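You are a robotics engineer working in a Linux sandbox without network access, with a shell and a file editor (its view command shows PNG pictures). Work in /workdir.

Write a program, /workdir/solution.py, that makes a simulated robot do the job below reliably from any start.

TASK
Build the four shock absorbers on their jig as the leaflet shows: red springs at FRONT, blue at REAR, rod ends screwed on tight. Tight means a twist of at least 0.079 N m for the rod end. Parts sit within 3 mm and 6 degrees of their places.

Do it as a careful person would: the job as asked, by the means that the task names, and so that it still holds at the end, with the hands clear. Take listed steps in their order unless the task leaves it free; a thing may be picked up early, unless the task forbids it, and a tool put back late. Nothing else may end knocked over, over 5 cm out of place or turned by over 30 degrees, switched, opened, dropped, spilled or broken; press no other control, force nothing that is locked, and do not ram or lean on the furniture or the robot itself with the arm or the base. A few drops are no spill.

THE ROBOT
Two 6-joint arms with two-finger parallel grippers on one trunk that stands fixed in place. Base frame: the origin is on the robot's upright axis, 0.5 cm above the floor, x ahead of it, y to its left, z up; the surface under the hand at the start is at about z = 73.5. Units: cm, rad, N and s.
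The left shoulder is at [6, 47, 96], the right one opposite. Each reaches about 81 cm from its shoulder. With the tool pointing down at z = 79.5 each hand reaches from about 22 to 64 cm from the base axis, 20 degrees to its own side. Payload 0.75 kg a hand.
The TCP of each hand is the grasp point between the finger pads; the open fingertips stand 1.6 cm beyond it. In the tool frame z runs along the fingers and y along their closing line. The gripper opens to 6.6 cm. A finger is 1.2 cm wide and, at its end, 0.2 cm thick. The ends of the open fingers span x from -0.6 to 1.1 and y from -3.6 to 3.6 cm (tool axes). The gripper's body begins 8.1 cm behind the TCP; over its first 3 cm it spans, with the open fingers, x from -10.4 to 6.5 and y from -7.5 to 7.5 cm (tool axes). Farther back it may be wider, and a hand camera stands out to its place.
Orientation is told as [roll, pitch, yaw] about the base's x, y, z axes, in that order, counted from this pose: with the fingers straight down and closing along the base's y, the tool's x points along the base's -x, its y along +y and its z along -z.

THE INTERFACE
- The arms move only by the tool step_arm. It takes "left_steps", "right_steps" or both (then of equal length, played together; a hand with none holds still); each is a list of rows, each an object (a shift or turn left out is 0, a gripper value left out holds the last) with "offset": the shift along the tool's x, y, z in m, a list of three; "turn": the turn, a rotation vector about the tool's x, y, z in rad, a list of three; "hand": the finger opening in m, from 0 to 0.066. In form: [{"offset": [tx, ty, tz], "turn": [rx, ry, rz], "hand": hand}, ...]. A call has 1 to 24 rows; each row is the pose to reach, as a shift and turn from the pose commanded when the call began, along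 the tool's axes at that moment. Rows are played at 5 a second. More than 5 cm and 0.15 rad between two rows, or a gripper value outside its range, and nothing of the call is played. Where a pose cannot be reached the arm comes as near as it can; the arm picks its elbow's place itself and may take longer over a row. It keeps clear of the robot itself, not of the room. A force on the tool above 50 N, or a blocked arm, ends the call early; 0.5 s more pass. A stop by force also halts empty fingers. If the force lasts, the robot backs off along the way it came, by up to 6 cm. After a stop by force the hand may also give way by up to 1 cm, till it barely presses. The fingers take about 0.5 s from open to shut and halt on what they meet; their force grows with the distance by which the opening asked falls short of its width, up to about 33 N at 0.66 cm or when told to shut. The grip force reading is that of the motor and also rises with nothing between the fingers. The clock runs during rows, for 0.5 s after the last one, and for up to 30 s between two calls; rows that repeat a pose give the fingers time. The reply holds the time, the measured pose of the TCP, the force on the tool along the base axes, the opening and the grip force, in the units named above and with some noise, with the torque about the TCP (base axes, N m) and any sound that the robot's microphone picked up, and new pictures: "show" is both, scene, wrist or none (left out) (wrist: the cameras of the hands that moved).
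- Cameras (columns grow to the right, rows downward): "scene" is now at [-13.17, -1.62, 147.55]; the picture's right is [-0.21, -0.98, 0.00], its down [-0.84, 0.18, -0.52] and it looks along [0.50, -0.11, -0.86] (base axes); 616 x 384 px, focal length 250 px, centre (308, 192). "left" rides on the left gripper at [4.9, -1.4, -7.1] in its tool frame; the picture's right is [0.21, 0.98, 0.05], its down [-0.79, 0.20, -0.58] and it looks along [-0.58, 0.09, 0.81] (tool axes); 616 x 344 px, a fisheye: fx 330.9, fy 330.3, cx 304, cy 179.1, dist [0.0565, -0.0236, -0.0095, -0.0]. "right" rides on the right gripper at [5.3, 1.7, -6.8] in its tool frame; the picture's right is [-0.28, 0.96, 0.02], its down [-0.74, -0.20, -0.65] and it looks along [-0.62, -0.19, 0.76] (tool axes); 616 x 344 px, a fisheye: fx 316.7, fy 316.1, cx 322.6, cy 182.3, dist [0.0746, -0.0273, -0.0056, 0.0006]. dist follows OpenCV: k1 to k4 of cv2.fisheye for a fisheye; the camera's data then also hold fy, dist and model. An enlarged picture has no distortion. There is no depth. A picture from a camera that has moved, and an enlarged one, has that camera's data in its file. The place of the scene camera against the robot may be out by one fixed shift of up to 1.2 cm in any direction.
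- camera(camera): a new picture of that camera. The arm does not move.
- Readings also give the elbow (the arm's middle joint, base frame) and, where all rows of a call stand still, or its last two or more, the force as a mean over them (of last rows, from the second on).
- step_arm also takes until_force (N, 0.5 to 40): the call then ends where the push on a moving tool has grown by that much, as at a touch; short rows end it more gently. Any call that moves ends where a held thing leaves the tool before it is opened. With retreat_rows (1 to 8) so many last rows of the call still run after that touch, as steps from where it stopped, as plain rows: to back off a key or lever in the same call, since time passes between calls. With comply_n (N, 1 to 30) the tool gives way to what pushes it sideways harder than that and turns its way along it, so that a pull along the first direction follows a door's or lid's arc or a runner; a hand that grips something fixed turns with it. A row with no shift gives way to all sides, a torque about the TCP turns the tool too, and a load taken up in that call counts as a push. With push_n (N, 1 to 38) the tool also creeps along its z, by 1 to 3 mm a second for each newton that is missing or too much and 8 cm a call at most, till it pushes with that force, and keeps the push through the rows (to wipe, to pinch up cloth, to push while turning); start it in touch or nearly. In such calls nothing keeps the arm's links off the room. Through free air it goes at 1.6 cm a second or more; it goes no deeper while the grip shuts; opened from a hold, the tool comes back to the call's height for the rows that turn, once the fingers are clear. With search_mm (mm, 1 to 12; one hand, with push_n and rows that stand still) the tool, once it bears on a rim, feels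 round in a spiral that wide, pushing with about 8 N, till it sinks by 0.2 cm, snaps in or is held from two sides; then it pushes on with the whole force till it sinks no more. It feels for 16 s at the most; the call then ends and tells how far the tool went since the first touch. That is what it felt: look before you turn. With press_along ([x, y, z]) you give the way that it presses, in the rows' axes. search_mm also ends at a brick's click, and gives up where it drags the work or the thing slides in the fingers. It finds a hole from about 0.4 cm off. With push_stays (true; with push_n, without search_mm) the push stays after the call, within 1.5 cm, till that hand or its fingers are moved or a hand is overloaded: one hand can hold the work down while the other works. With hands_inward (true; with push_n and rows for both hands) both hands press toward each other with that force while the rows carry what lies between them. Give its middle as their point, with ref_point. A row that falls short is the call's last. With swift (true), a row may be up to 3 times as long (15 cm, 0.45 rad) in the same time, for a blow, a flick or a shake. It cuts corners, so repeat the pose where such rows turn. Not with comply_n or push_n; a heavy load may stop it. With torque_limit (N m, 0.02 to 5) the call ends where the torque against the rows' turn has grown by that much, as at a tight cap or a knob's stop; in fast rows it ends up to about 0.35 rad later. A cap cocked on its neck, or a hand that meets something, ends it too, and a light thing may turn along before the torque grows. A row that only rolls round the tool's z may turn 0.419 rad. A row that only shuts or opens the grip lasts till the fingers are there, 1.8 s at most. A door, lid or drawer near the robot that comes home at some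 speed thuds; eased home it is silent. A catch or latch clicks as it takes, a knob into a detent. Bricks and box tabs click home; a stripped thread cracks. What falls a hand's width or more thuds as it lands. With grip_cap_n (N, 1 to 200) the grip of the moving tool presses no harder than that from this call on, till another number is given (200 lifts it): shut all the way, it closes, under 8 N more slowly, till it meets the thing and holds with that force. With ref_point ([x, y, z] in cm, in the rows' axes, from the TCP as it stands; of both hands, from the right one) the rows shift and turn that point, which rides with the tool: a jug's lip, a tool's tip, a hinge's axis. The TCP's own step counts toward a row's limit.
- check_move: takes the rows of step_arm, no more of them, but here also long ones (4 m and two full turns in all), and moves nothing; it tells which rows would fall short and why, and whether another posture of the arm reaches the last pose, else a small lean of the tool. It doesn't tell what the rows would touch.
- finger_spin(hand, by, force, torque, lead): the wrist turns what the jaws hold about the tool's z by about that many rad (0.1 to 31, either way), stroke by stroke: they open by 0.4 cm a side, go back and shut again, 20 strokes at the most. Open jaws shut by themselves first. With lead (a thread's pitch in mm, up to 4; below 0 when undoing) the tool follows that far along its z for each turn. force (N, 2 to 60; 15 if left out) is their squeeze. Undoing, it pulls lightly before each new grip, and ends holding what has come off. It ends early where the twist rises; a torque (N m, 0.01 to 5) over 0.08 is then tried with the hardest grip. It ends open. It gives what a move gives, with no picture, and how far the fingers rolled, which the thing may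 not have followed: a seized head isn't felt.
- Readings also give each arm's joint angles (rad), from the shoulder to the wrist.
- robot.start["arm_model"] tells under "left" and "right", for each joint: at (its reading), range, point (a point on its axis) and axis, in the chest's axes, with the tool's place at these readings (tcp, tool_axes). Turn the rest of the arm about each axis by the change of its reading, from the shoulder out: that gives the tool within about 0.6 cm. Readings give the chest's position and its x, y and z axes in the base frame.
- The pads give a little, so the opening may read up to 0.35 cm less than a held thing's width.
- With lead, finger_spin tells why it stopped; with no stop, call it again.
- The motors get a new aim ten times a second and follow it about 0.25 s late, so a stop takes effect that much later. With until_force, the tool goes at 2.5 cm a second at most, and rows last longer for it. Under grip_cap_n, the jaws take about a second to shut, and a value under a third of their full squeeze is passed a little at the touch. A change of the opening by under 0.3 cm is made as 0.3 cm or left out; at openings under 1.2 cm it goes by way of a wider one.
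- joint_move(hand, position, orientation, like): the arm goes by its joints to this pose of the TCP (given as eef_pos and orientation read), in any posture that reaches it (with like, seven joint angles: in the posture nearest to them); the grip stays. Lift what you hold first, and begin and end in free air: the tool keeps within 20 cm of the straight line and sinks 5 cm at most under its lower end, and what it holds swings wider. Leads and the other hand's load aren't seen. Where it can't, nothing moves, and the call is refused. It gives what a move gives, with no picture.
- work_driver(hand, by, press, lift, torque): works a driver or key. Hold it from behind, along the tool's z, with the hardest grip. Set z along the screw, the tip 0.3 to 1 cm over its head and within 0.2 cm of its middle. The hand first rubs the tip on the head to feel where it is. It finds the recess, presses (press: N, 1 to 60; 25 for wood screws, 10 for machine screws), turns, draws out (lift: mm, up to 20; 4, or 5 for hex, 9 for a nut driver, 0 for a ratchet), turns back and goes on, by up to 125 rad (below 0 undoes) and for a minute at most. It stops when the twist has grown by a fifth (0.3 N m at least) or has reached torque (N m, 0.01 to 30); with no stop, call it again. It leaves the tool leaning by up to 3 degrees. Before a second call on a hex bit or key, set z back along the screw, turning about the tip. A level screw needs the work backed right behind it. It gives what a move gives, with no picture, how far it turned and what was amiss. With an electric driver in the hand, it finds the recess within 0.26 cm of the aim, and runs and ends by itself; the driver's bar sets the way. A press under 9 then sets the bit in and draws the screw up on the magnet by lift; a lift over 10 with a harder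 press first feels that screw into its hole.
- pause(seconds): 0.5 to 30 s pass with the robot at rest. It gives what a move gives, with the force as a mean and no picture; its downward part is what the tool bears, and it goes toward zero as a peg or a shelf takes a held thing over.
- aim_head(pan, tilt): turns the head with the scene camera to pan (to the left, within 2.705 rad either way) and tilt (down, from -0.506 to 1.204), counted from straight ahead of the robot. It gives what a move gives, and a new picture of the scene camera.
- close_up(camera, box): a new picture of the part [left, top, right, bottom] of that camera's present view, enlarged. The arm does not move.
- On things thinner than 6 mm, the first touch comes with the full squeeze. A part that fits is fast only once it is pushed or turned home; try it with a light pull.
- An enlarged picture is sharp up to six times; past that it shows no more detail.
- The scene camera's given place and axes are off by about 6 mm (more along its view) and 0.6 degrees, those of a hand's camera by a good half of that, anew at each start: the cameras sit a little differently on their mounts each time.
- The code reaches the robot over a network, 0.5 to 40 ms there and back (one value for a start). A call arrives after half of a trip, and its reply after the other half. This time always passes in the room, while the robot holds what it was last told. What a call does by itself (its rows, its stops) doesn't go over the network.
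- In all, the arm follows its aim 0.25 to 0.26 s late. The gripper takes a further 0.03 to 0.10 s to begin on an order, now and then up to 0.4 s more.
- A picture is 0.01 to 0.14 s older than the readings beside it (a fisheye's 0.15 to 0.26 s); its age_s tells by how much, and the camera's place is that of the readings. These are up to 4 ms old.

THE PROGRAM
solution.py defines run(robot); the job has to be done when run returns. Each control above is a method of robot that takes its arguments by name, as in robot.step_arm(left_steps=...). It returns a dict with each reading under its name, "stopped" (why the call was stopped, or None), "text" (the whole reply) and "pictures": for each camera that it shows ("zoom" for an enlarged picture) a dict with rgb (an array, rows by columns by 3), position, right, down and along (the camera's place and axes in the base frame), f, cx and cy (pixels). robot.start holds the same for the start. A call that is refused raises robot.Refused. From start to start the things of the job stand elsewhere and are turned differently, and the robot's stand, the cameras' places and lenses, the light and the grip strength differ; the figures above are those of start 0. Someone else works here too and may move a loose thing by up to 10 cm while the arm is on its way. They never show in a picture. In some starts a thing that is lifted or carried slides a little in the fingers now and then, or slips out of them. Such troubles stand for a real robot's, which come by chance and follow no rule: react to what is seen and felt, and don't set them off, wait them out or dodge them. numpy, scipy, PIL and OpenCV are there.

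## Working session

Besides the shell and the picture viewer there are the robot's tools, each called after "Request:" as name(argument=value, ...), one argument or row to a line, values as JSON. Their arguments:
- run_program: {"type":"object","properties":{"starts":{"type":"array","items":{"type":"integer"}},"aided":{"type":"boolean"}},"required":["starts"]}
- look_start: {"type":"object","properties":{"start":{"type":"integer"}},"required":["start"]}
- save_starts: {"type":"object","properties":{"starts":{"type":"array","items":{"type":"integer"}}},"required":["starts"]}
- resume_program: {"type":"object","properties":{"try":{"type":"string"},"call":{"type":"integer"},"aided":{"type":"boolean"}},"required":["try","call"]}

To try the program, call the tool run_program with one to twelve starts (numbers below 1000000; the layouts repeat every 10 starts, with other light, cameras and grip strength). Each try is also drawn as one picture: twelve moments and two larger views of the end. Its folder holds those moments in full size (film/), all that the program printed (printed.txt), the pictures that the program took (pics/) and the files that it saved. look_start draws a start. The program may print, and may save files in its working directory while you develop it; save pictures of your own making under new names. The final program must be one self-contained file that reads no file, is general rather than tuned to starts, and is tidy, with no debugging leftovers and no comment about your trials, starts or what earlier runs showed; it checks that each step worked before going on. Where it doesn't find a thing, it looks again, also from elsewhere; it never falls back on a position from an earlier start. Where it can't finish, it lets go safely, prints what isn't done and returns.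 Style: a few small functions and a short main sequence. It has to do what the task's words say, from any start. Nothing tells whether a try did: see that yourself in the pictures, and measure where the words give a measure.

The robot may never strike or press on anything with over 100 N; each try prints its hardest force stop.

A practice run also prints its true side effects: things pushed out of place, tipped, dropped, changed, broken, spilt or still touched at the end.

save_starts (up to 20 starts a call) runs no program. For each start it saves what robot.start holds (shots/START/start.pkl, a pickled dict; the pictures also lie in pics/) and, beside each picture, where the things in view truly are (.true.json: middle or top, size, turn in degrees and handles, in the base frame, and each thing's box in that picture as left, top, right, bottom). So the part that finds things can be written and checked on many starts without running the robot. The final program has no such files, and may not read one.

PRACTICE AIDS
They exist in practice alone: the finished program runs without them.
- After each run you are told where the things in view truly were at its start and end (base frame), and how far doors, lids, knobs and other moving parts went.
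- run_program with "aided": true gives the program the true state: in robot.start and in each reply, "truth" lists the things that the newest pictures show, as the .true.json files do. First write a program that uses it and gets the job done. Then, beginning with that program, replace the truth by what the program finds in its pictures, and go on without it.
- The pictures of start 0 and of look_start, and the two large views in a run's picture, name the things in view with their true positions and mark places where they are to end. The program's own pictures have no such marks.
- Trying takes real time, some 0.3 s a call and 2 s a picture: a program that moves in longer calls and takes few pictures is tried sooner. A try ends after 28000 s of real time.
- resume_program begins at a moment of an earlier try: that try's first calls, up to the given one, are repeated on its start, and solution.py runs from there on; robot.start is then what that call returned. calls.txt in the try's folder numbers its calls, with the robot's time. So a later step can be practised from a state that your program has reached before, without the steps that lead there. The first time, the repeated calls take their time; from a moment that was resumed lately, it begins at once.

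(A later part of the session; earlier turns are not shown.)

```bash
cd /workdir; cat src/30_vision.py src/40_arm.py
```

```text
# ---------------------------------------------------------------- pictures

RAY_STEPS = np.r_[np.geomspace(0.06, 1.5, 14), np.arange(1.8, 12, 0.4)]


def camera_pose(picture):
    axes = np.c_[picture["right"], picture["down"], picture["along"]]
    return pose(picture["position"], Rotation.from_matrix(axes).as_matrix())


def box_round(pixel, size, picture):
    """A box of that size round the pixel, pushed inside the picture."""
    half = np.array(size) / 2
    centre = np.clip(pixel, half, np.array(picture["rgb"].shape[1::-1]) - half)
    return np.r_[centre - half, centre + half].tolist()


class View:
    """An enlarged picture and the pose of its camera."""

    def __init__(self, picture, camera):
        self.camera = camera
        self.focal, self.centre = picture["f"], np.array([picture["cx"], picture["cy"]])
        self.rgb = picture["rgb"]
        self.size = np.array(self.rgb.shape[1::-1])
        self.image = cv2.GaussianBlur(20 * np.sqrt(self.rgb.astype(np.float32) + 10), (0, 0), 0.9)
        self.noise = max(np.median(norm(self.image[::3, 2:] - self.image[::3, :-2], axis=2)), 0.8)
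        self.maps = {}

    def project(self, points):
        local = (points - self.camera[:3, 3]) @ self.camera[:3, :3]
        return local[..., :2] / np.maximum(local[..., 2:], 0.01) * self.focal + self.centre

    def shows(self, pixels):
        return np.all((pixels > 3) & (pixels < self.size - 4), axis=-1)

    def on_level(self, pixels, height):
        """The points at that height which these pixels show."""
        rays = np.c_[(np.atleast_2d(pixels) - self.centre) / self.focal, np.ones(np.size(pixels) // 2)]
        rays = rays @ self.camera[:3, :3].T
        return self.camera[:3, 3] + rays * (height - self.camera[2, 3]) / rays[:, 2:]

    def hidden(self, points, things):
        rays = points[:, None] + RAY_STEPS[:, None] * unit(self.camera[:3, 3] - points)[:, None]
        return np.any([thing.contains(rays).any(1) for thing in things], axis=0)

    def outline(self, thing, others=()):
        """Points and tangents of the thing's edges that no solid hides."""
        edges = thing.shape.edges
        points = apply(thing.pose, edges[:, :3] * thing.scale)
        tangents, radius = edges[:, 3:6] @ thing.pose[:3, :3].T, edges[:, 6:] * thing.scale
        toward = self.camera[:3, 3] - points
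        toward -= tangents * np.sum(toward * tangents, 1, keepdims=True)
        ratio = np.clip(radius / norm(toward, axis=1, keepdims=True), -1, 1)
        points += radius * (np.cross(tangents, unit(toward)) * np.sqrt(1 - ratio ** 2) + unit(toward) * ratio)
        keep = (np.abs(ratio[:, 0]) < 1) & ~self.hidden(points, [thing, *others])
        return points[keep], tangents[keep]

    def normals(self, points, tangents):
        along = unit(self.project(points + 0.01 * tangents) - self.project(points))
        return along[:, ::-1] * [-1, 1]

    def edge_maps(self, slack):
        """For eight directions, how surely an edge lies within some pixels."""
        if slack not in self.maps:
            dx, dy = (cv2.Sobel(self.image, -1, *order) / (4 * self.noise) for order in ((1, 0), (0, 1)))
            xx, yy, xy = (np.einsum("ijk,ijk->ij", a, b) for a, b in ((dx, dx), (dy, dy), (dx, dy)))
            strength, direction = (xx + yy) / (xx + yy + 16), np.arctan2(2 * xy, xx - yy)
            disc = cv2.getStructuringElement(cv2.MORPH_ELLIPSE, (2 * slack + 1,) * 2)
            maps = [strength * np.maximum(2 * np.cos(direction - k * np.pi / 4) - 1, 0) for k in range(8)]
            maps = np.array([cv2.GaussianBlur(cv2.dilate(m, disc), (0, 0), 0.7 * slack) for m in maps])
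            self.maps[slack] = np.pad(maps - 0.5 * maps.mean(0), ((0, 0), (1, 1), (1, 1)))
        return self.maps[slack]

    def scan(self, thing, shifts, slack, others=(), samples=120):
        """How well the thing's outline meets the picture's edges at each of the shifts."""
        points, tangents = self.outline(thing, others)
        if not len(points):
            return np.zeros(len(shifts))
        chosen = np.linspace(0, len(points) - 1, min(samples, len(points))).astype(int)
        bins = np.round(heading(self.normals(points[chosen], tangents[chosen]).T) * 8 / np.pi).astype(int) % 8
        points, shifts = apply(inv(self.camera), points[chosen]), shifts @ self.camera[:3, :3]
        maps, scores = self.edge_maps(slack), []
        for some in np.array_split(shifts.astype(np.float32), len(shifts) // 500 + 1):
            *across, depth = some.T[:, :, None] + points.T.astype(np.float32)[:, None]
            u, v = (np.clip(x / depth * float(self.focal) + float(centre + 1.5), 0, int(size) + 1).astype(int)
                    for x, centre, size in zip(across, self.centre, self.size))
            scores.append(maps[bins, v, u].mean(1))
        return np.concatenate(scores)

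    def crossings(self, pixels, normals, reach):
        """Offsets and weights of the picture's edges along the normals."""
        steps = np.arange(-reach - 2, reach + 3)
        lines = (pixels[:, None] + steps[:, None] * normals[:, None]).astype(np.float32)
        colours = cv2.remap(self.image, lines, None, cv2.INTER_LINEAR, borderMode=cv2.BORDER_REPLICATE)
        slope = norm(colours[:, 2:] - colours[:, :-2], axis=2) / self.noise
        before, peak, after = slope[:, :-2], slope[:, 1:-1], slope[:, 2:]
        offsets = steps[2:-2] + np.clip(0.5 * (before - after) / np.minimum(before - 2 * peak + after, -1e-6), -1, 1)
        return offsets, (peak > before) * (peak >= after) * peak ** 4 / (peak ** 4 + 3.5 ** 4)

    def fit(self, thing, others=(), reach=6.0, sigma=(1, 1, 1, 0.1, 0.1, 0.1), centre=None):
        """The thing moved so that its outline lies on the picture's edges, and the share that does.

        sigma tells how far it may be shifted and turned, reach how many pixels it may be off."""
        centre = thing.pose[:3, 3] if centre is None else centre
        prior, change, fitted = np.diag(1 / np.square(sigma)), np.zeros(6), thing
        for width in np.geomspace(reach, 0.8, 2 + int(np.log2(reach))):
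            points, tangents = self.outline(fitted, others)
            inside = self.shows(self.project(points))
            if inside.sum() < 12:
                return thing, 0.0
            points, normals = points[inside], self.normals(points[inside], tangents[inside])
            pixels = self.project(points)
            offsets, strength = self.crossings(pixels, normals, int(3 * width) + 1)
            slope = np.array([np.sum((self.project(points + 1e-3 * axis) - pixels) * normals, 1)
                              for axis in np.eye(3)]).T / 1e-3
            jacobian, step = np.c_[slope, np.cross(points - centre - change[:3], slope)], np.zeros(6)
            for _ in range(12):
                match = strength * np.exp(-0.5 * ((offsets - (jacobian @ step)[:, None]) / width) ** 2)
                weights = match / (match.sum(1, keepdims=True) + 0.3) / width ** 2
                step = np.linalg.solve(jacobian.T * weights.sum(1) @ jacobian + prior,
                                       jacobian.T @ np.sum(weights * offsets, 1) - prior @ change)
            change += step
            fitted = thing.at(moved(thing.pose, change[:3], change[3:], centre))
        return fitted, match.max(1).mean()

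    def find(self, thing, radius, others=(), depth=0.0, **options):
        """As fit, for a thing that may be so far off across the line of sight and along it."""
        ray = thing.middle - self.camera[:3, 3]
        pixel = norm(ray) / self.focal
        slack = int(np.clip(radius / pixel / 15, 2, 5))
        across = span(radius, slack * pixel)
        shifts = grid(span(depth, 0.04 * norm(ray)), across, across) @ np.linalg.svd(ray[None])[2]
        best = shifts[self.scan(thing, shifts, slack, others).argmax()]
        return self.fit(thing.at(moved(thing.pose, best)), others, 2 * slack, **options)


# ---------------------------------------------------------------- arms
# Postures count six joints so that the tool's axes are Rz Ry Ry Rz Ry Rz, with straight links.

JOINTS = [0, 1, 3, 4, 5, 6]
STRAIGHTEST_ELBOW = 0.2
OPEN_WIDE = 6.6


class Arm:
    """An arm with its hand camera. Poses are true ones: the readings corrected by the calibration."""

    def __init__(self, robot, side):
        self.robot, self.side = robot, side
        model, self.lens = robot.start["arm_model"][side], robot.start["pictures"][side]
        shoulder, elbow, wrist = np.array(model["point"])[[1, 3, 5]]
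        self.shoulder = shoulder + robot.start["chest position"]
        self.links = [norm(elbow - shoulder), norm(wrist - elbow), norm(model["tcp"] - wrist)]
        self.outward = np.sign(shoulder[1])
        self.signs = np.array([-self.outward, 1, 1, -self.outward, 1, -self.outward])
        self.zeros = np.array([0, 0.196, -0.196, 0, 0, 0])
        self.low, self.high = np.array(model["range"])[JOINTS].T + self.zeros + [[0.06], [-0.06]]
        self.low[2] = STRAIGHTEST_ELBOW
        self.offsets, self.shift, self.trim = np.zeros(6), np.zeros(3), np.zeros((2, 6))
        self.note(robot.start)
        self.mount = inv(self.tool) @ camera_pose(self.lens)
        self.aim, self.load = None, None

    def note(self, reply):
        """Takes over the readings of a reply."""
        self.reply, self.width = reply, reply[self.side + "_width"]
        angles = np.array(reply[self.side + "_joint angles"])[JOINTS] * self.signs + self.zeros
        axes = Rotation.from_euler("xyz", reply[self.side + "_orientation"]).as_matrix() @ FINGERS_DOWN
        finer = self.solutions(pose(reply[self.side + "_eef_pos"] + self.shift, axes))
        self.reading = next((q for q in finer if norm(q - angles) < 0.02), angles)

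    @property
    def posture(self):
        return self.reading + self.offsets

    @property
    def tool(self):
        return self.forward(self.posture)

    @property
    def fingers(self):
        return Thing(fingers_shape(self.width), self.tool, 1.0)

    @property
    def held(self):
        return self.load.at(self.tool @ self.load.pose)

    @property
    def camera(self):
        return self.tool @ self.mount

    @property
    def twist(self):
        return self.reply[self.side + "_ft_torque"][2]

    def hold(self, part):
        """Notes where the part in the fingers is."""
        self.load = part.at(inv(self.tool) @ part.pose)

    def elbow(self, q):
        return self.shoulder + self.shift + self.links[0] * rot_z(q[0]) @ rot_y(q[1]) @ UP

    def forward(self, q):
        forearm = rot_z(q[0]) @ rot_y(q[1] + q[2])
        axes = forearm @ rot_z(q[3]) @ rot_y(q[4]) @ rot_z(q[5])
        return pose(self.elbow(q) + self.links[1] * forearm[:, 2] + self.links[2] * axes[:, 2], axes)

    def solutions(self, tool):
        upper, lower, hand = self.links
        wrist = tool[:3, 3] - hand * tool[:3, 2] - self.shoulder - self.shift
        cosine = (wrist @ wrist - upper ** 2 - lower ** 2) / (2 * upper * lower)
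        if abs(cosine) > 1:
            return []
        waist, bend = heading(wrist), np.arccos(cosine)
        lift = np.arctan2(norm(wrist[:2]), wrist[2]) - np.arctan2(lower * np.sin(bend), upper + lower * cosine)
        rest = rot_y(-lift - bend) @ rot_z(-waist) @ tool[:3, :3]
        return [np.array([waist, lift, bend, heading(flip * rest[:, 2]), flip * tilt(rest),
                          np.arctan2(flip * rest[2, 1], -flip * rest[2, 0])]) for flip in (1, -1)]

    def inverse(self, tool, near=None):
        """The posture that reaches the pose, or None. With near, it continues that posture."""
        postures = [q for q in self.solutions(tool)
                    if np.all(q - self.offsets > self.low) and np.all(q - self.offsets < self.high)]
        if near is None:
            return min(postures, key=lambda q: abs(q[3]), default=None)
        return next((q for q in postures if np.abs(q - near).max() < 1.4), None)

    def limited(self, q):
        return np.clip(q, self.low + self.offsets, self.high + self.offsets)

    def balls(self, q, hand):
        """Balls round the forearm, the camera and the hand."""
        tool = self.forward(q)
        forearm = row_of_balls((*self.elbow(q), 5), (*apply(tool, -self.links[2] * UP), 4), 8)
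        return np.vstack([placed(tool, np.vstack([hand, (*apply(self.mount, -0.6 * UP), 1.5)])), forearm])

    def body(self, q, width):
        """The arm as an obstacle."""
        return obstacle(self.balls(q, fingers_shape(width).balls))

    def command(self, q, directions):
        """The motor angles at which the soft joints come to rest in the posture, coming in these directions."""
        hand = self.forward(q)[:3, 2]
        forearm, weight = rot_z(q[0]) @ rot_y(q[1] + q[2]), np.cross(UP, hand)
        lever = np.sin(q[1]) + 0.6 * np.sin(q[1] + q[2]) + 0.15 * hand @ rot_z(q[0])[:, 0]
        sag = [0, 4.5 + 17 * lever, 6, 11 * weight @ forearm[:, 2], 3 * weight @ forearm @ rot_z(q[3])[:, 1], 0]
        friction = np.array([2.0, 10 + 8.5 * abs(lever), 6.5, 2.3, 3, 2.2])
        trim = np.where(directions > 0, *self.trim) * np.abs(directions)
        return q - self.offsets + (directions * friction - sag) / 1000 + trim

    def jump(self, goal):
        """Goes straight through joint space, in legs so short that the robot takes no detour."""
        start = self.posture
        points = np.array([self.forward(q)[:3, 3] for q in np.linspace(start, goal, 9)])
        bulge = norm(points - np.linspace(points[0], points[-1], 9), axis=1).max()
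        dip = points[[0, -1], 2].min() - points[:, 2].min()
        for q in np.linspace(start, goal, 2 + int(np.sqrt(max(bulge / 16, dip / 3))))[1:]:
            self.move_joints(q)

    def move_joints(self, q, halvings=4):
        angles = self.command(q, np.clip((q - self.posture) / 0.02, -1, 1))
        aim = self.forward(angles)
        try:
            self.note(self.robot.joint_move(
                hand=self.side, position=(aim[:3, 3] - self.shift).tolist(),
                orientation=Rotation.from_matrix(aim[:3, :3] @ FINGERS_DOWN).as_euler("xyz").tolist(),
                like=np.insert((angles - self.zeros) * self.signs, 2, 0).tolist()))
        except self.robot.Refused as refusal:
            if halvings < 2: print("refused", self.side, self.posture, q, refusal)  # dev
            if not halvings:
                raise Setback(f"the {self.side} arm was refused: {refusal}") from None
            for leg in ((self.posture + q) / 2, q):
                self.move_joints(leg, halvings - 1)
        else:
            self.finish(aim)

    def finish(self, aim):
        """The commanded pose is known only after a call that ran through."""
        self.aim = None if self.reply["stopped"] or "out of reach" in self.reply["text"] else aim
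        if self.reply["stopped"]:
            raise Setback(f"the {self.side} arm was stopped: {self.reply['stopped']}")

    def play(self, rows, aim, **options):
        try:
            self.note(self.robot.step_arm(**{self.side + "_steps": rows}, **options))
        except self.robot.Refused as refusal:
            self.aim = None
            raise Setback(f"the {self.side} arm was refused: {refusal}") from None
        self.finish(aim)

    def follow(self, tools, free=True):
        """Plays a path of up to 20 poses. In free air, the miss at its end trims the friction model."""
        if self.aim is None:
            self.jump(self.posture)
        path = [self.posture]
        for tool in tools:
            path.append(self.inverse(tool, path[-1]))
            if path[-1] is None:
                raise Setback(f"the {self.side} arm cannot reach that far")
        steps = np.diff(path, axis=0)
        directions = np.sign(steps) * (np.abs(steps) * len(steps) > 0.001)
        aims = [self.forward(self.command(q, d)) for q, d in zip(path, [*directions, directions[-1]])]
        rows = [inv(self.aim) @ aim for aim in aims + aims[-1:]]
        rows = [{"offset": (row[:3, 3] / 100).tolist(), "turn": rotvec(row).tolist()} for row in rows]
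        swift = any(norm(rotvec(b @ inv(a))) > 0.14 for a, b in zip([self.aim, *aims], aims))
        self.play(rows, aims[-1], swift=swift)
        if free:
            miss = np.clip(path[-1] - self.posture, -0.008, 0.008) * [0.4, 0.6, 0.4, 0.1, 0.2, 0.1]
            self.trim = np.clip(self.trim + miss * [directions[-1] > 0, directions[-1] < 0], -0.012, 0.012)

    def slide(self, goal, step=1.0, free=True):
        """Goes along a straight line."""
        start = self.tool
        shift, turn = goal[:3, 3] - start[:3, 3], rotvec(goal @ inv(start))
        count = int(np.clip(max(norm(shift) / step, norm(turn) / 0.06) + 1.5, 1, 20))
        shares = np.sin(np.arange(1, count + 1) / count * np.pi / 2)
        self.follow([moved(start, share * shift, share * turn) for share in shares], free)

    def settle(self, goal, tolerance=0.12, tries=4):
        for _ in range(tries):
            self.slide(goal)
            if norm((goal - self.tool)[:3, 3]) < tolerance:
                break

    def rest(self):
        self.note(self.robot.pause(seconds=0.5))

    def grip(self, width, **options):
        self.play([{"hand": width / 100}] * 2, self.aim, **options)

    def open(self, width):
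        if abs(self.width - width) > 0.3:
            self.grip(width)

    def look(self, point, radius):
        """An enlarged picture of the hand camera that shows so much round the point."""
        local = apply(inv(self.camera), point)
        angle = np.arctan2(norm(local[:2]), local[2])
        pixel = (self.lens["cx"], self.lens["cy"]) + self.lens["f"] * angle * unit(local[:2])
        size = np.clip(2 * self.lens["f"] * np.arctan(radius / norm(local)), 104, 336)
        reply = self.robot.close_up(camera=self.side, box=box_round(pixel, (size, size), self.lens))
        return View(reply["pictures"]["zoom"], self.camera)


class Head:
    """The scene camera, turned toward the table."""

    def __init__(self, robot):
        self.robot = robot
        self.lens = robot.aim_head(pan=-0.1, tilt=0.85)["pictures"]["scene"]
        self.whole = View(self.lens, camera_pose(self.lens))

    def look(self, point, zoom=6.0):
        box = box_round(self.whole.project(point), self.whole.size / zoom, self.lens)
        return View(self.robot.close_up(camera="scene", box=box)["pictures"]["zoom"], self.whole.camera)

    def panorama(self, points):
        """One sharp picture that shows all the points, put together from enlarged ones."""
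        width, height = self.whole.size
        pixels = self.whole.project(points)
        cells = np.unique(pixels[self.whole.shows(pixels)] * 6 // self.whole.size, axis=0).astype(int)
        rgb = cv2.resize(self.lens["rgb"], None, fx=6, fy=6)
        for column, row in cells:
            box = np.array([column * width, row * height, (column + 1) * width, (row + 1) * height])
            tile = self.robot.close_up(camera="scene", box=(box / 6).tolist())["pictures"]["zoom"]
            place = rgb[box[1]:box[3], box[0]:box[2]]
            place[:] = np.clip(tile["rgb"] * np.median((place + 1.0) / (tile["rgb"] + 1.0), axis=(0, 1)), 0, 255)
        (left, top), (right, bottom) = cells.min(0) * self.whole.size, (cells.max(0) + 1) * self.whole.size
        return View({"rgb": rgb[top:bottom, left:right], "f": tile["f"], "cx": tile["cx"] + box[0] - left,
                     "cy": tile["cy"] + box[1] - top}, self.whole.camera)
```

```bash
cd /workdir; cat src/50_calibration.py src/55_survey.py src/60_bench.py
```

```text
# ---------------------------------------------------------------- calibration

ROUGH_TABLE = 74.0
WORK_AREA = grid(np.arange(24, 78, 3), np.arange(-68, 50, 3), [ROUGH_TABLE, ROUGH_TABLE + 6])
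SIGHT_ANGLE = 0.4
# How far the six joints, the shoulder's place and the hand camera's axes are apt to be off.
ERROR_SIZES = [0.02, 0.007, 0.007, 0.1, 0.1, 0.1] + [1.0] * 3 + [0.006] * 3


def leaning(azimuth, lean):
    """Tool axes with the camera on the side of the azimuth and the hand leaning over to that side."""
    return rot_z(azimuth + np.pi) @ rot_y(-lean) @ FINGERS_DOWN


def viewpoint(arm, point, azimuth, elevation, distance):
    """The tool pose from which the hand camera sees the point past the fingertips."""
    axes = leaning(azimuth, np.pi / 2 - elevation - SIGHT_ANGLE)
    return pose(point + distance * rot_z(azimuth) @ rot_y(-elevation)[:, 0] - axes @ arm.mount[:3, 3], axes)


def parked(arm):
    return arm.inverse(pose(arm.shoulder + (17, 20 * arm.outward, 8), leaning(np.pi + 0.85 * arm.outward, 0)))


def calibrate_mount(arm):
    """Shifts the hand camera to where it sees its own fingers."""
    view = arm.look(arm.fingers.point(0.5), 6)
    fingers, share = view.find(arm.fingers, 0.9, depth=0.7, sigma=(1, 1, 1, 0.002, 0.002, 0.002))
    return share, inv(fingers.pose) @ view.camera


def coloured(view):
    """Masks of what is red and what is blue."""
    red, green, blue = np.moveaxis(cv2.GaussianBlur(view.rgb, (0, 0), 1).astype(np.float32) + 3, 2, 0)
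    return (red > 1.6 * green) & (red * blue > 1.3 * green ** 2), blue > 1.3 * red


def closed(mask, size):
    return cv2.morphologyEx(mask.astype(np.uint8), cv2.MORPH_CLOSE, np.ones((size, size)))


def find_jig(view):
    """The jig, from the pair of a red and a blue label that its outline fits best."""
    labels, found = [], []
    for mask in coloured(view):
        _, _, stats, middles = cv2.connectedComponentsWithStats(closed(mask, 21))
        areas = stats[:, cv2.CC_STAT_AREA]
        labels.append(view.on_level(middles[(areas > 900) & (areas < 7000)], ROUGH_TABLE + PLATE_THICKNESS))
    for front, rear in itertools.product(*labels):
        scale, axes = norm(front - rear) / 14, rot_z(heading(front - rear) - np.pi / 2)
        if 0.82 < scale < 1.25:
            jig = Thing(JIG, pose((front + rear) / 2 + 2.8 * scale * axes[:, 0], axes), scale)
            found.append(view.find(jig, 1.5, depth=3, sigma=(3, 3, 3, 0.004, 0.004, 0.1)))
    jig, share = max(found, key=lambda fit: fit[1], default=(None, 0))
    if share < 0.5:
        raise Setback("the jig is not in view")
    return jig


def sight_jig(arm, jig):
    """Postures of the arm, each with the pose of its camera against the jig."""
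    mounts, sightings = [calibrate_mount(arm)], []
    for turn, elevation, distance in ((0.1, 0.75, 42), (0.9, 0.7, 44), (0.5, 0.9, 36), (-0.4, 0.8, 40),
                                      (1.5, 0.95, 35), (0.5, 0.55, 38), (1.1, 0.95, 33), (-0.15, 0.9, 37),
                                      (1.4, 0.7, 44), (0.45, 0.7, 46), (1.0, 0.9, 38), (0.2, 0.9, 40)):
        posture = arm.inverse(viewpoint(arm, jig.middle, np.pi - turn * arm.outward, elevation, distance))
        if posture is None or len(sightings) == 6:
            continue
        arm.jump(posture)
        arm.rest()
        if len(mounts) < 3:
            mounts.append(calibrate_mount(arm))
            arm.mount = max(mounts, key=lambda fit: fit[0])[1]
        view = arm.look(jig.middle, 20)
        rolls = np.outer(span(0.1, 0.05), unit(jig.middle - view.camera[:3, 3]))
        seen, share = max((view.find(jig.at(moved(jig.pose, turn=roll)), 8, [arm.fingers], 3, sigma=[5] * 6)
                           for roll in rolls), key=lambda fit: fit[1])
        seen, share = view.fit(seen, [arm.fingers], sigma=[5] * 6)
        if share > 0.55:
            sightings.append((arm.reading, inv(seen.pose) @ view.camera))
    arm.jump(parked(arm))
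    if len(sightings) < 3:
        raise Setback(f"the {arm.side} camera does not find the jig")
    return sightings


def calibrate(arms, head, rough):
    """Finds the joints' offsets and the cameras' true poses, and returns the true jig."""
    sightings = [sight_jig(arm, rough) for arm in arms]
    mounts = [arm.mount for arm in arms]

    def jig_of(x):
        return Thing(JIG, pose(rough.pose[:3, 3] + x[:3], rot_z(heading(rough.pose[:, 0]) + x[3])),
                     rough.scale * (1 + x[4]))

    def misses(x):
        result = [x[5:] / np.tile(ERROR_SIZES, 2)]
        for arm, mount, seen, errors in zip(arms, mounts, sightings, x[5:].reshape(2, -1)):
            arm.offsets, arm.shift, arm.mount = errors[:6], errors[6:9], moved(mount, turn=errors[9:], about=UP)
            for reading, camera in seen:
                camera = jig_of(x).pose @ pose(camera[:3, 3] * (1 + x[4]), camera[:3, :3])
                miss = inv(arm.forward(reading + arm.offsets)) @ camera @ inv(arm.mount)
                result += [(apply(miss, 15 * UP) - 15 * UP) / 0.07, rotvec(miss) / 0.003]
        return np.concatenate(result)

    solution = least_squares(misses, np.zeros(29), x_scale="jac", loss="soft_l1", f_scale=5, max_nfev=15).x
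    solution = least_squares(misses, solution, x_scale="jac", loss="cauchy", f_scale=2, max_nfev=15).x
    if np.median(np.abs(misses(solution))) > 2:
        raise Setback("the hand cameras disagree about the jig")
    jig, camera = jig_of(solution), inv(rough.pose) @ head.whole.camera
    head.whole.camera[:] = jig.pose @ pose(camera[:3, 3] * jig.scale / rough.scale, camera[:3, :3])
    print("jig", jig.pose[:3, 3], round(jig.scale, 3), [len(s) for s in sightings], np.abs(misses(solution)).mean().round(2))  # dev
    return jig


# ---------------------------------------------------------------- finding the parts

COUNTS = {DAMPER: 4, RED_SPRING: 2, BLUE_SPRING: 2, CUP: 4, COLLAR: 4, ROD_END: 4}
LEAST_SCORES = {DAMPER: 0.76, RED_SPRING: 0.72, BLUE_SPRING: 0.72, CUP: 0.98, COLLAR: 0.92, ROD_END: 0.82}
# The tilts and rolls at which the parts usually rest, and those at which they may after a fall.
UPRIGHT, LYING = (0, 0), (np.pi / 2, 0)
USUAL_RESTS = dict.fromkeys(COUNTS, [UPRIGHT]) | {CUP: [UPRIGHT, (np.pi, 0)], ROD_END: [UPRIGHT, (1.71, 0), (1.5, 1.57)]}
FALLEN_RESTS = dict.fromkeys(COUNTS, [LYING]) | {DAMPER: [(1.63, 0)], ROD_END: [(1.2, 0), (2.2, 0), (1.6, 0.8), (1.6, -0.8)]}
TABLE_MAP = np.arange(18, 90, 0.5), np.arange(-78, 58, 0.5)


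class Colours:
    """Masks, at half size, of where a picture has the colour of each kind of part, judged against the table."""

    def __init__(self, view):
        self.view = view
        small = cv2.pyrDown(view.rgb)
        table = cv2.medianBlur(np.pad(small[::8, ::8], ((20, 20), (20, 20), (0, 0)), "reflect"), 41)[20:-20, 20:-20]
        self.yellowness = np.log((small[..., 0] + 2.0) / (small[..., 2] + 2.0))
        tint = np.log((small + 2.0) / (cv2.resize(table, small.shape[1::-1]) + 2.0))
        red, green, blue = np.moveaxis(tint, 2, 0)
        yellow = closed((red - blue > 0.25) & (green - blue > 0.15), 7)
        dark = closed((green < -0.4) & (2 * red - blue < -0.8) & (blue - red < 1), 7)
        _, labels, stats, _ = cv2.connectedComponentsWithStats(dark)
        self.masks = {DAMPER: yellow, CUP: yellow,
                      RED_SPRING: closed((red - green > 0.35) & (red + blue - 2 * green > 0.2), 15),
                      BLUE_SPRING: closed((blue - red > 0.75) & (blue > -0.3), 15),
                      COLLAR: closed((blue - red > 0.1) & (blue > -0.4), 17),
                      ROD_END: dark * (stats[labels, cv2.CC_STAT_AREA] < 1200)}
        self.rough = closed(cv2.morphologyEx(tint, cv2.MORPH_GRADIENT, np.ones((3, 3))).max(2) > 0.2, 9)

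    def sample(self, image, points):
        columns, rows = np.clip(self.view.project(points) // 2, 0, np.array(image.shape[::-1]) - 1).astype(int).T
        return image[rows, columns]

    def cover(self, things, margin=0):
        """The mask of what the things cover."""
        mask = np.zeros_like(self.rough)
        for thing in things:
            hull = cv2.convexHull(np.round(self.view.project(self.view.outline(thing)[0]) / 2).astype(np.int32))
            cv2.polylines(cv2.fillConvexPoly(mask, hull, 1), [hull], True, 1, 2 * margin + 1)
        return mask

    def spots(self, shape, known):
        """Pixels all over the unexplained patches of the part's colour, from the likeliest on."""
        mask = cv2.pyrDown((self.masks[shape] > self.cover(known, 1)).astype(np.float32))
        response = (mask > 0.5) * (1 + cv2.GaussianBlur(mask, (0, 0), 2.5) - cv2.GaussianBlur(mask, (0, 0), 6))
        for _ in range(400):
            _, best, _, pixel = cv2.minMaxLoc(response)
            if best > 0:
                cv2.circle(response, pixel, int(4 + shape.height), 0, -1)
                yield 4 * np.array(pixel)

    def score(self, part, share):
        """The share of its outline that is seen, and half as much for a patch of its colour that has this outline."""
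        mask, inside = self.masks[part.shape], self.cover([part])
        patch = mask & self.cover([part], 10)
        return share + 0.5 * cv2.countNonZero(patch & inside) / (cv2.countNonZero(patch | inside) + 1)


def resting_poses(shape, rests):
    """The ways in which the shape can rest on the level 0."""
    for angle, roll in rests:
        axes = rot([angle, 0, 0]) @ rot_z(roll)
        across = np.sqrt(1.0001 - (shape.edges[:, 3:6] @ axes[2]) ** 2)
        lowest = np.min(shape.edges[:, :3] @ axes[2] - np.abs(shape.edges[:, 6]) * across)
        if shape is DAMPER and not angle:
            lowest -= STAND_FLOOR
        for turn in AZIMUTHS if np.sin(angle) > 0.1 else AZIMUTHS[:12 if shape is ROD_END else 1]:
            yield pose(-lowest * UP, rot_z(turn) @ axes)


def refine(colours, part, known):
    """The resting part fitted to the picture, and its score."""
    near = [thing for thing in known if norm(thing.middle - part.middle) < 10]
    shifts = grid(span(0.5, 0.07), span(0.35, 0.07), [0])
    part = part.at(moved(part.pose, shifts[colours.view.scan(part, shifts, 1, near).argmax()]))
    part, share = colours.view.fit(part, near, 2, (0.3, 0.3, 0.01, 0.005, 0.005, 0.1), part.middle)
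    return part, colours.score(part, share)


def guesses_at(bench, view, shape, pixel, frames):
    """The part near the pixel in each of the resting poses, with how well it meets the picture's edges."""
    floor, across = bench.floor(view.on_level(pixel, bench.table + 1.6)[0]), span(0.9 + 0.25 * shape.height, 0.13)
    shifts, guesses = grid(across, across, [0]), []
    for frame in frames:
        part = Thing(shape, pose(frame[:3, 3] * bench.scale + floor * UP, frame[:3, :3]), bench.scale)
        part = part.at(moved(part.pose, view.on_level(pixel, part.middle[2])[0] - part.middle))
        scores = view.scan(part, shifts, 2)
        guesses.append((part.at(moved(part.pose, shifts[scores.argmax()])), scores.max()))
    return guesses


def best_first(pairs):
    return sorted(pairs, key=lambda pair: -pair[1])


def distinct(found, known, least):
    """The finds with at least that score, the best first, that keep out of each other and of the known parts."""
    parts = []
    for part, score in best_first(found):
        if score > least and all(gap(part.balls, other.balls) > -0.7 for other in known + parts):
            parts.append(part)
    return parts


def search(bench, colours, shape, rests):
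    """Adds the missing parts of this shape that the picture shows to the loose ones."""
    view, frames, known, found = colours.view, list(resting_poses(shape, rests)), bench.parts(), []
    sockets = [Thing(SOCKET, bench.jig.pose @ pose(place * bench.scale), bench.scale) for place in SOCKET_PLACES]
    pixels = [pixel for pixel in colours.spots(shape, known + sockets)
              if bench.on_top(view.on_level(pixel, bench.table + 2)[0])]
    for pixel in pixels[:25 + 100 // len(frames)]:
        guesses = best_first(guesses_at(bench, view, shape, pixel, frames))[:5]
        found += [refine(colours, part, known) for part, _ in guesses]
        if len(distinct(found, known, LEAST_SCORES[shape] + 0.12)) >= bench.missing(shape):
            break
    SCORES.extend((p, dict(found)[p]) for p in distinct(found, known, 0))  # dev
    bench.loose += distinct(found, known, LEAST_SCORES[shape])[:bench.missing(shape)]


def find_strip(bench, view):
    places = np.array([place for place in grid(*TABLE_MAP, [bench.table]) if bench.on_top(place)])
    guesses = []
    for turn in np.arange(0, np.pi, 0.07):
        strip = Thing(STRIP, pose(places.mean(0), rot_z(turn)), bench.scale)
        scores = view.scan(strip, places - places.mean(0), 5, samples=40)
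        guesses.append((strip.at(pose(places[scores.argmax()], rot_z(turn))), scores.max()))
    fits = [view.find(strip, 1, sigma=(1, 1, 1, 0.001, 0.001, 0.1)) for strip, _ in best_first(guesses)[:8]]
    strip, share = best_first(fits)[0]
    strip = strip.at(pose(view.on_level(view.project(strip.point(0)), bench.table)[0], strip.pose[:3, :3]))
    print("strip", strip.pose[:3, 3], np.array([f[1] for f in fits]))  # dev
    return [strip] if share > 0.45 else []


def table_top(bench, colours):
    """A map of the table as far as it shows: its wood is more yellow than the leaflets and the jig's plate."""
    yellowness = colours.sample(colours.yellowness, grid(*TABLE_MAP, [bench.table])).reshape(len(TABLE_MAP[0]), -1)
    plate = colours.sample(colours.yellowness, apply(bench.jig.pose, grid([2.8], span(12, 1), [0])))
    wood = yellowness > (np.median(plate) + np.median(yellowness[10:90, 60:200])) / 2
    outlines, _ = cv2.findContours(1 - closed(~wood, 3), cv2.RETR_EXTERNAL, cv2.CHAIN_APPROX_SIMPLE)
    top = cv2.fillPoly(np.zeros(wood.shape, np.uint8), [max(outlines, key=cv2.contourArea)], 1)
    return binary_fill_holes(closed(top, 11))


def leaflets(bench):
    """Balls along the boards that lean back from where the table's far side is hidden."""
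    ends = len(bench.top) - 1 - bench.top[::-1].argmax(0)
    ends = TABLE_MAP[0][ends]
    feet = [(x, y) for x, beside, y in zip(ends[::4], ends[1::4], TABLE_MAP[1][::4]) if 58 < x < 84 and abs(x - beside) < 2]
    return obstacle([(x + 2 + 0.5 * height, y, bench.table + height, 1.8) for x, y in feet for height in range(1, 30, 3)])


def clutter(bench, colours):
    """Balls on all else that lies on the table."""
    rough = colours.rough > colours.cover([bench.jig, *bench.strips, *bench.parts()], 7)
    rough = cv2.dilate(1 - closed(~rough, 2), np.ones((9, 9)))
    points = grid(TABLE_MAP[0][::3], TABLE_MAP[1][::3], [bench.table + 0.9])
    found = (colours.sample(rough, points) > 0) & binary_erosion(bench.top, iterations=4)[::3, ::3].ravel()
    return obstacle([(*point, 1.1) for point in points[found]])


def survey(bench, view):
    """Checks the known loose parts in the overview and looks for the missing ones."""
    colours = Colours(view)
    if bench.top is None:
        bench.top = table_top(bench, colours)
        bench.fixtures.append(leaflets(bench))
    if not any(view.fit(strip, reach=2)[1] > 0.45 for strip in bench.strips):
        bench.strips = find_strip(bench, view)
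    bench.loose = [part for part in bench.loose if refine(colours, part, bench.parts([part]))[1] > LEAST_SCORES[part.shape]]
    for shape, rests in (*USUAL_RESTS.items(), *FALLEN_RESTS.items()):
        if bench.missing(shape):
            search(bench, colours, shape, rests)
    bench.clutter = clutter(bench, colours)


SCORES = []  # dev
# ---------------------------------------------------------------- the bench and free paths

ROBOT_DECK = obstacle([*row_of_balls((15, -70, 80.5, 3), (15, 70, 80.5, 3), 47),
                       *[(6, y, z, 8) for y in (47, -47) for z in (86, 95)]])


class Bench:
    """The robot and all that is known of the table before it."""

    def __init__(self, arms, head, jig):
        self.arms, self.head, self.jig, self.scale = arms, head, jig, jig.scale
        self.table, self.top, self.clutter = jig.point(-PLATE_THICKNESS)[2], None, obstacle([])
        self.loose, self.strips, self.fixtures = [], [], [ROBOT_DECK]
        self.stacks = [[] for _ in SOCKET_PLACES]

    def other(self, arm):
        return self.arms[arm is self.arms[0]]

    def parts(self, but=()):
        return [part for part in itertools.chain(self.loose, *self.stacks) if part not in but]

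    def things(self, but=()):
        return [self.jig, self.clutter, *self.strips, *self.fixtures, *self.parts(but)]

    def missing(self, shape):
        return COUNTS[shape] - sum(part.shape is shape for part in self.parts() + [a.load for a in self.arms if a.load])

    def on_top(self, point):
        row, column = (int(2 * (x - axis[0]) + 0.5) for x, axis in zip(point, TABLE_MAP))
        return 0 <= row < self.top.shape[0] and 0 <= column < self.top.shape[1] and self.top[row, column]

    def floor(self, point):
        """The height of what a part rests on there."""
        for thing, height in (self.jig, PLATE_THICKNESS), *((strip, STRIP_HEIGHT) for strip in self.strips):
            if thing.contains(np.array([*point[:2], self.table + 0.3])):
                return self.table + height * self.scale
        return self.table

    def room(self, arm, width, things, load=None):
        """A function that tells how much of the wanted room the arm has in a posture. Fingertips need least."""
        obstacles, hand = np.vstack([thing.balls for thing in things]), fingers_shape(width).balls
        obstacles = obstacles[norm(obstacles[:, :3] - arm.shoulder, axis=1) < 88]
        if load is not None:
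            hand = np.vstack([hand, load.balls])

        def clearance(q, extra=0.0):
            balls = arm.balls(q, hand)
            centres, radii = balls[:, :3], balls[:, 3]
            beside = (cdist(centres, obstacles[:, :3]) - obstacles[:, 3]).min(1)
            below = centres[:, 2] - self.table + 0.5 * (radii < 0.7)
            return np.min((np.minimum(beside, below) - radii) / (extra + 0.35 + 0.5 * np.minimum(radii, 2)))
        return clearance

    def travel(self, arm, goal):
        """Takes the arm to a posture, lifting it as far as the way needs."""
        other = self.other(arm)
        things = [*self.things(), other.body(other.posture, other.width), *([other.held] if other.load else [])]
        room, ends = self.room(arm, arm.width, things, arm.load), np.array([arm.tool, arm.forward(goal)])[:, :3, 3]

        def lifted(q, angle):
            return arm.limited(q + angle * np.array([0, -1, 0, 0, np.cos(q[3]), 0]))

        def drawn_in(q, angle):
            return arm.limited(q + angle * np.array([0, -0.9, 1, 0, 0, 0]))

        def margin(route):
            postures = [q for a, b in zip(route, route[1:]) for q in np.linspace(a, b, int(20 * norm(b - a)) + 4)]
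            distances = [norm(ends - arm.forward(q)[:3, 3], axis=1).min() for q in postures]
            return min(room(q, min(3.5, 0.2 * far)) for q, far in zip(postures[1:], distances[1:]))

        lifts = sorted(itertools.product((0, 0.12, 0.25, 0.45), repeat=2), key=sum)
        vias = [[lifted(q, angle) for q, angle in zip((arm.posture, goal), angles) if angle] for angles in lifts]
        vias += [[drawn_in(arm.posture, first), lifted(drawn_in(goal, second), 0.2)]
                 for first, second in grid([0.3, 0.6, 1], [0, 0.5, 1])]
        vias += [[np.r_[parked(arm)[0] * share + q[0] * (1 - share), lifted(q, angle)[1:]] for q in (arm.posture, goal)]
                 for share, angle in grid([0.2, 0.5], [0.1, 0.3])]
        routes = []
        for via in vias:
            routes.append(([*via, goal], margin([arm.posture, *via, goal])))
            if routes[-1][1] >= min(1, room(goal)):
                break
        route, best = best_first(routes)[0]
        if best < 0.6: print("  narrow way", arm.side, round(best, 2), SPY.n)  # dev
        if best < 0:
            raise Setback(f"the {arm.side} arm finds no free way")
        for posture in route:
            arm.jump(posture)

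    def park(self, arm):
        if norm(arm.posture - parked(arm)) > 0.1:
            self.travel(arm, parked(arm))

    def go(self, arm, tool):
        """Travels to a pose, sending the other arm away if it is idle and near."""
        goal, other = arm.inverse(tool), self.other(arm)
        if goal is None:
            raise Setback(f"the {arm.side} arm cannot reach that far")
        way = np.vstack([arm.body(q, arm.width).balls for q in np.linspace(arm.posture, goal, 6)[1:]])
        if other.load is None and gap(way, other.body(other.posture, other.width).balls) < 7:
            self.park(other)
        self.travel(arm, goal)

    def watch(self, arm, point, wanted, postures):
        """Brings the hand camera as near as it can to a view (azimuth, elevation, distance) of the point,
        out of the way of the other arm in these postures."""
        other = self.other(arm)
        bodies = [other.body(q, other.width + 1.5) for q in postures]
        room = self.room(arm, OPEN_WIDE, self.things() + bodies)
        screens = np.vstack([thing.balls for thing in self.parts() + bodies[:1]])
        screens = screens[norm((screens[:, :3] - point)[:, :2], axis=1) > 3.5]
        changes = grid(span(3.1, 0.2), np.arange(0, 0.7, 0.15), np.arange(0, 41, 8))
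        drawbacks = norm([np.tan(changes[:, 0]), 0.2 * changes[:, 0], 2 * changes[:, 1], 0.025 * changes[:, 2]], axis=0)
        for change in changes[np.argsort(drawbacks)]:
            tool = viewpoint(arm, point, *(change + wanted))
            posture, ray = arm.inverse(tool), row_of_balls((*point, 1.4), (*(tool @ arm.mount)[:3, 3], 0.5), 20)
            if posture is not None and gap(ray, screens) > 0 and room(posture, 3) > 1:
                arm.open(OPEN_WIDE)
                self.travel(arm, posture)
                if np.min(drawbacks[np.all(changes == change, 1)]) > 1: print("  watch", change)  # dev
                return arm.rest()
        raise Setback(f"the {arm.side} camera gets no view")
```

```bash
cd /workdir; cat src/70_grasps.py src/75_handling.py
```

```text
# ---------------------------------------------------------------- choosing grasps
# A grasp pinches a part on its axis. It is an azimuth, a lean and a height in the part's frame.

LEANS = span(3.0, 0.15)
FINE_OFFSETS = grid([0, np.pi / 24], [0, 0.05, -0.05])
GRASP_AXES = np.stack([leaning(*angles) for angles in grid(AZIMUTHS, LEANS)], 1)
# For each kind of part: its width, how far the fingertips reach past the pinch, and the heights to pinch it at.
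WIDTHS = {DAMPER: 2.0, COLLAR: 2.86, RED_SPRING: 2.6, BLUE_SPRING: 2.6, CUP: 2.8, ROD_END: 1.35}
BITES = {DAMPER: 0.5, COLLAR: 0.3, RED_SPRING: 0.7, BLUE_SPRING: 0.7, CUP: 0.35, ROD_END: 0.35}
PINCHES = {DAMPER: (6.3, 2.9), COLLAR: (0.45,), RED_SPRING: (3.4, 0.9), BLUE_SPRING: (3.4, 0.9), CUP: (0.55,),
           ROD_END: (1.85, 0.4)}
WORST = 3.0


def opening(part):
    return WIDTHS[part.shape] * part.scale + (0.9 if part.shape is ROD_END else 1.3)


def backed(tool, distance):
    return tool @ pose(-distance * UP)


def spun(frame, angle):
    return frame @ pose(rotation=rot_z(angle))


def hand_at(part, azimuth, lean, height):
    """The tool pose of a grasp."""
    axes = part.pose[:3, :3] @ leaning(azimuth, lean)
    return pose(part.point(height) - axes @ (0.35 - 0.3 * axes[2, 0], 0, 1.6 - BITES[part.shape]), axes)


def carrying(arm, frame):
    """The tool pose that brings the held part to the pose."""
    return frame @ inv(arm.load.pose)


def least(options):
    """The option that begins with the least cost."""
    return min(options, key=lambda option: option[0])


def penalty(margin):
    return max(1 / margin - 1, 0.0) if margin > 0.1 else np.inf


def strains(arm, room, tools):
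    """For each pose of a path, how hard it is: 0 unless near a joint's limit, a straight wrist or an obstacle."""
    q = None
    for tool in tools:
        q = arm.inverse(tool, q)
        if q is None:
            yield np.inf
            return
        angles = q - arm.offsets
        yield (penalty(np.minimum(angles - arm.low, arm.high - angles).min() / 0.15 - 0.25)
               + penalty(min(abs(q[4]), abs(angles[4])) / 0.2 - 0.25) + penalty(room(q)))


def strain(arm, room, tools):
    worst = 0.0
    for value in strains(arm, room, tools):
        worst = max(worst, value)
        if worst == np.inf:
            break
    return worst


def approach(tool):
    return [tool, backed(tool, 6), backed(tool, 3), raised(tool, 3)]


def hand_costs(part):
    """The cost of each azimuth and lean: the fingers should close about level, and lean slightly."""
    up = np.einsum("i,ijk->jk", part.pose[2, :3], GRASP_AXES).reshape(len(AZIMUTHS), len(LEANS), 3)
    costs = 0.6 * np.abs(np.arctan2(-up[..., 0], -up[..., 2]) - 0.4) + 3 * np.abs(up[..., 1])
    return np.where((up[..., 2] < 0.2) & (np.abs(up[..., 1]) < 0.3), costs, np.inf)


def grasp_costs(arm, room, part, height, path):
    """The cost of each azimuth and lean, with the strain of the path there."""
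    costs = hand_costs(part)
    for i, j in np.argwhere(costs < np.inf):
        costs[i, j] += strain(arm, room, path(hand_at(part, AZIMUTHS[i], LEANS[j], height)))
    return costs


def slant(shape, height):
    """The cost of each azimuth: a rod end's head is taken by its faces, else by its narrow sides."""
    if shape is not ROD_END or height < 1:
        return 0.0
    return np.tile([0, 0.5, 2, np.inf, np.inf, np.inf, 1, np.inf, np.inf, np.inf, 2, 0.5], 2)[:, None]


def plan_pick(arm, room, part, height, wishes, limit, offsets=((0, 0),)):
    """The cost and the grasp for taking a part, if any is cheaper than the limit. Offsets refine the angles."""
    costs, best = hand_costs(part) + wishes + slant(part.shape, height), (np.inf, None)
    for i, j in zip(*np.unravel_index(np.argsort(costs, None), costs.shape)):
        if costs[i, j] + 0.05 > min(best[0], limit) or norm(part.middle - arm.shoulder) > sum(arm.links) + 1:
            break
        for turn, lean in offsets:
            grasp = AZIMUTHS[i] + turn, LEANS[j] + lean, height
            best = least([best, (costs[i, j] + strain(arm, room, approach(hand_at(part, *grasp))), grasp)])
    return best


def plan_fetch(bench, parts, wishes, things=None):
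    """The cost, the arm, the part and the grasp of the best pick. Wishes are costs by arm and height."""
    best = np.inf, None, None, None
    for ((arm, height), wish), part in itertools.product(wishes.items(), parts):
        room = bench.room(arm, opening(part), [thing for thing in things or bench.things() if thing is not part])
        awkward = norm(part.middle - arm.shoulder) > 70 or tilt(part.pose) > 0.5
        cost, grasp = plan_pick(arm, room, part, height, wish, best[0], FINE_OFFSETS[:6 if awkward else 1])
        best = least([best, (cost, arm, part, grasp)])
    return best


# ---------------------------------------------------------------- taking, leaving and passing parts

def look_at(arm, thing, radius):
    return arm.look(thing.middle, max(0.45 * thing.shape.height, 1.6) * thing.scale + radius + 0.4)


def sight(arm, thing, radius, others=(), depth=0.0, sigma=(1, 1, 1, 0.002, 0.002, 0.1)):
    """The thing where this hand camera sees it."""
    view = look_at(arm, thing, radius)
    found, share = view.find(thing, radius, [arm.fingers, *others], depth, sigma=sigma, centre=thing.middle)
    if share < 0.3:
        raise Setback(f"the {thing.shape.name} is not where it was expected")
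    return found


def find_held(view, part, radius, others):
    """The held part as the view shows it. It counts as tilted in the fingers only if that fits clearly better."""
    straight, share = view.find(part, radius, others, sigma=(0.2, 0.2, 0.2, 0.0005, 0.0005, 0.005), centre=part.middle)
    tilted, better = view.fit(straight, others, 16, (0.1, 0.1, 0.1, 0.1, 0.1, 0.05), straight.middle)
    return (tilted, better) if better > share + 0.12 / part.shape.height else (straight, share)


def check_grip(arm):
    if arm.width < 0.25:
        name, arm.load = arm.load.shape.name, None
        raise Setback(f"the {name} is not in the {arm.side} hand")


def inspect_load(arm):
    """Finds how the part sits in the fingers."""
    check_grip(arm)
    held, share = find_held(look_at(arm, arm.held, 0.8), arm.held, 0.8, [arm.fingers])
    if share < 0.3:
        raise Setback(f"the {held.shape.name} does not show in the {arm.side} hand")
    if norm(held.middle - arm.held.middle) > .2 or tilt(inv(held.pose) @ arm.held.pose) > .04: print("  load moved", held.middle - arm.held.middle, np.degrees(tilt(inv(held.pose) @ arm.held.pose)).round(), round(share, 2), SPY.n)  # dev
    arm.hold(held)


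def take(bench, arm, part, grasp, others=(), squeeze=200):
    """Comes up to the part, looking at it twice on the way, and shuts the fingers on it."""
    arm.open(opening(part))
    bench.go(arm, backed(hand_at(part, *grasp), 6))
    arm.rest()
    first = part  # dev
    part = sight(arm, part, 1.5, others, depth=1)
    arm.slide(backed(hand_at(part, *grasp), 2.5))
    part = sight(arm, part, 0.3, others)
    arm.settle(hand_at(part, *grasp))
    miss = (arm.tool - hand_at(part, *grasp))[:3, 3]  # dev
    arm.grip(0, grip_cap_n=squeeze)
    print("take", arm.side, part.shape.name, np.degrees(grasp[:2]).round(), grasp[2], part.middle, "off", part.middle - first.middle, "miss", miss, arm.width, SPY.n)  # dev
    arm.hold(part)
    check_grip(arm)


def pick(bench, arm, part, grasp):
    take(bench, arm, part, grasp)
    bench.loose.remove(part)
    arm.slide(raised(arm.tool, 3))
    inspect_load(arm)


def leave(arm, distance=4):
    """Lets go of the part and backs away from it."""
    part = arm.held
    arm.grip(opening(part))
    arm.load = None
    arm.slide(backed(arm.tool, distance), 1.5)
    return part


def plan_station(bench, arm, wishes):
    """The cost and the pose for standing the held part on a free spot, to be taken up again as wished."""
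    obstacles = np.vstack([thing.balls for thing in bench.things()])
    room, options = bench.room(arm, opening(arm.load), bench.things()), [(np.inf, None)]
    places = sorted(grid(np.arange(26, 47, 4), span(24, 4), [bench.table]), key=lambda place: norm(place[:2] - (34, 0)))
    for place in places:
        if not bench.on_top(place - (2, 0, 0)) or gap(np.array([[*place, 3.5]]), obstacles) < 0:
            continue
        frames = [pose(place, rot_z(turn)) for turn in AZIMUTHS]
        cost, frame = least((strain(arm, room, approach(carrying(arm, frame))), frame) for frame in frames)
        if cost < least(options)[0]:
            options.append((cost + plan_fetch(bench, [arm.load.at(frame)], wishes)[0], frame))
        if least(options)[0] < min(wish.min() for wish in wishes.values()) + 0.1 * len(options):
            break
    return least(options)


def put_down(bench, arm, frame):
    bench.go(arm, raised(carrying(arm, frame), 3))
    arm.rest()
    inspect_load(arm)
    arm.settle(raised(carrying(arm, frame), 0.5))
    arm.slide(raised(carrying(arm, frame), -0.25), 0.25, free=False)
    print("put down", arm.side, frame[:3, 3], (arm.held.pose - frame)[:3, 3], SPY.n)  # dev
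    frame = moved(frame, (arm.held.pose - frame)[:3, 3] * (1, 1, 0))
    bench.loose.append(leave(arm).at(frame))
    sight(arm, bench.loose[-1], 0.8)


def meeting_place(bench):
    return np.array([34, -2, bench.table + 13])


def offers(bench, arm):
    """Costs and poses for holding out the part between the arms, best upright."""
    room, place = bench.room(arm, opening(arm.load), bench.things(), arm.load), meeting_place(bench)
    tools = [carrying(arm, pose(place, rot_z(turn))) for turn in AZIMUTHS]
    tools += [spun(pose(place + 3 * UP, leaning(np.pi - turn * arm.outward, lean)), roll)
              for turn, lean, roll in grid([0.6, 1.2, 1.8], [0.5, 1, 1.5], span(1.6, 0.8))]
    costs = [(strain(arm, room, [tool, backed(tool, 7)]) + 0.3 * (1 + tool[1, 2] * arm.outward)
              + 0.5 * tilt(tool @ arm.load.pose), tool) for tool in tools if tool[1, 2] * arm.outward < 0]
    return sorted((option for option in costs if option[0] < WORST), key=lambda option: option[0])


def read_eye(bench, arm):
    """Has the other hand's camera tell which way the eye of the held damper is turned."""
    bench.go(arm, offers(bench, arm)[0][1])
    other = bench.other(arm)
    bench.watch(other, arm.held.point(1), (heading(other.shoulder - arm.held.middle), 0.0, 21), [arm.posture])
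    inspect_load(arm)
    view = other.look(arm.held.point(1.5), 3)
    held, _ = view.find(arm.held, 1, [arm.fingers], sigma=(0.3, 0.3, 0.3, 0.01, 0.01, 0.001))
    fits = [view.fit(held.at(spun(held.pose, turn)), [arm.fingers], sigma=(0.1, 0.1, 0.1, 0.01, 0.01, 0.2))
            for turn in AZIMUTHS[:12]]
    held, share = best_first(fits)[0]
    rec("eye", view=pack(view), found=pt(held), share=share, cam=other.side)  # dev
    arm.load = arm.load.at(spun(arm.load.pose, heading((inv(arm.held.pose) @ held.pose)[:, 0])))


def plan_hand_over(bench, giver, wishes):
    """The cost, the giver's pose and the taker's grasp for passing the part through the air."""
    taker, best = bench.other(giver), (np.inf, None, None)
    for cost, tool in offers(bench, giver):
        part = giver.load.at(tool @ giver.load.pose)
        hands = [giver.body(giver.inverse(tool), width) for width in (giver.width, opening(part))]
        room = bench.room(taker, opening(part), bench.things() + hands)
        for height in PINCHES[part.shape]:
            more, grasp = plan_pick(taker, room, part, height, wishes[taker, height] + cost, best[0])
            best = least([best, (more, tool, grasp)])
    return best


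def hand_over(bench, giver, tool, grasp):
    taker = bench.other(giver)
    bench.go(giver, tool)
    giver.rest()
    inspect_load(giver)
    take(bench, taker, giver.held, grasp, [giver.fingers])
    leave(giver, 7)
    inspect_load(taker)
```

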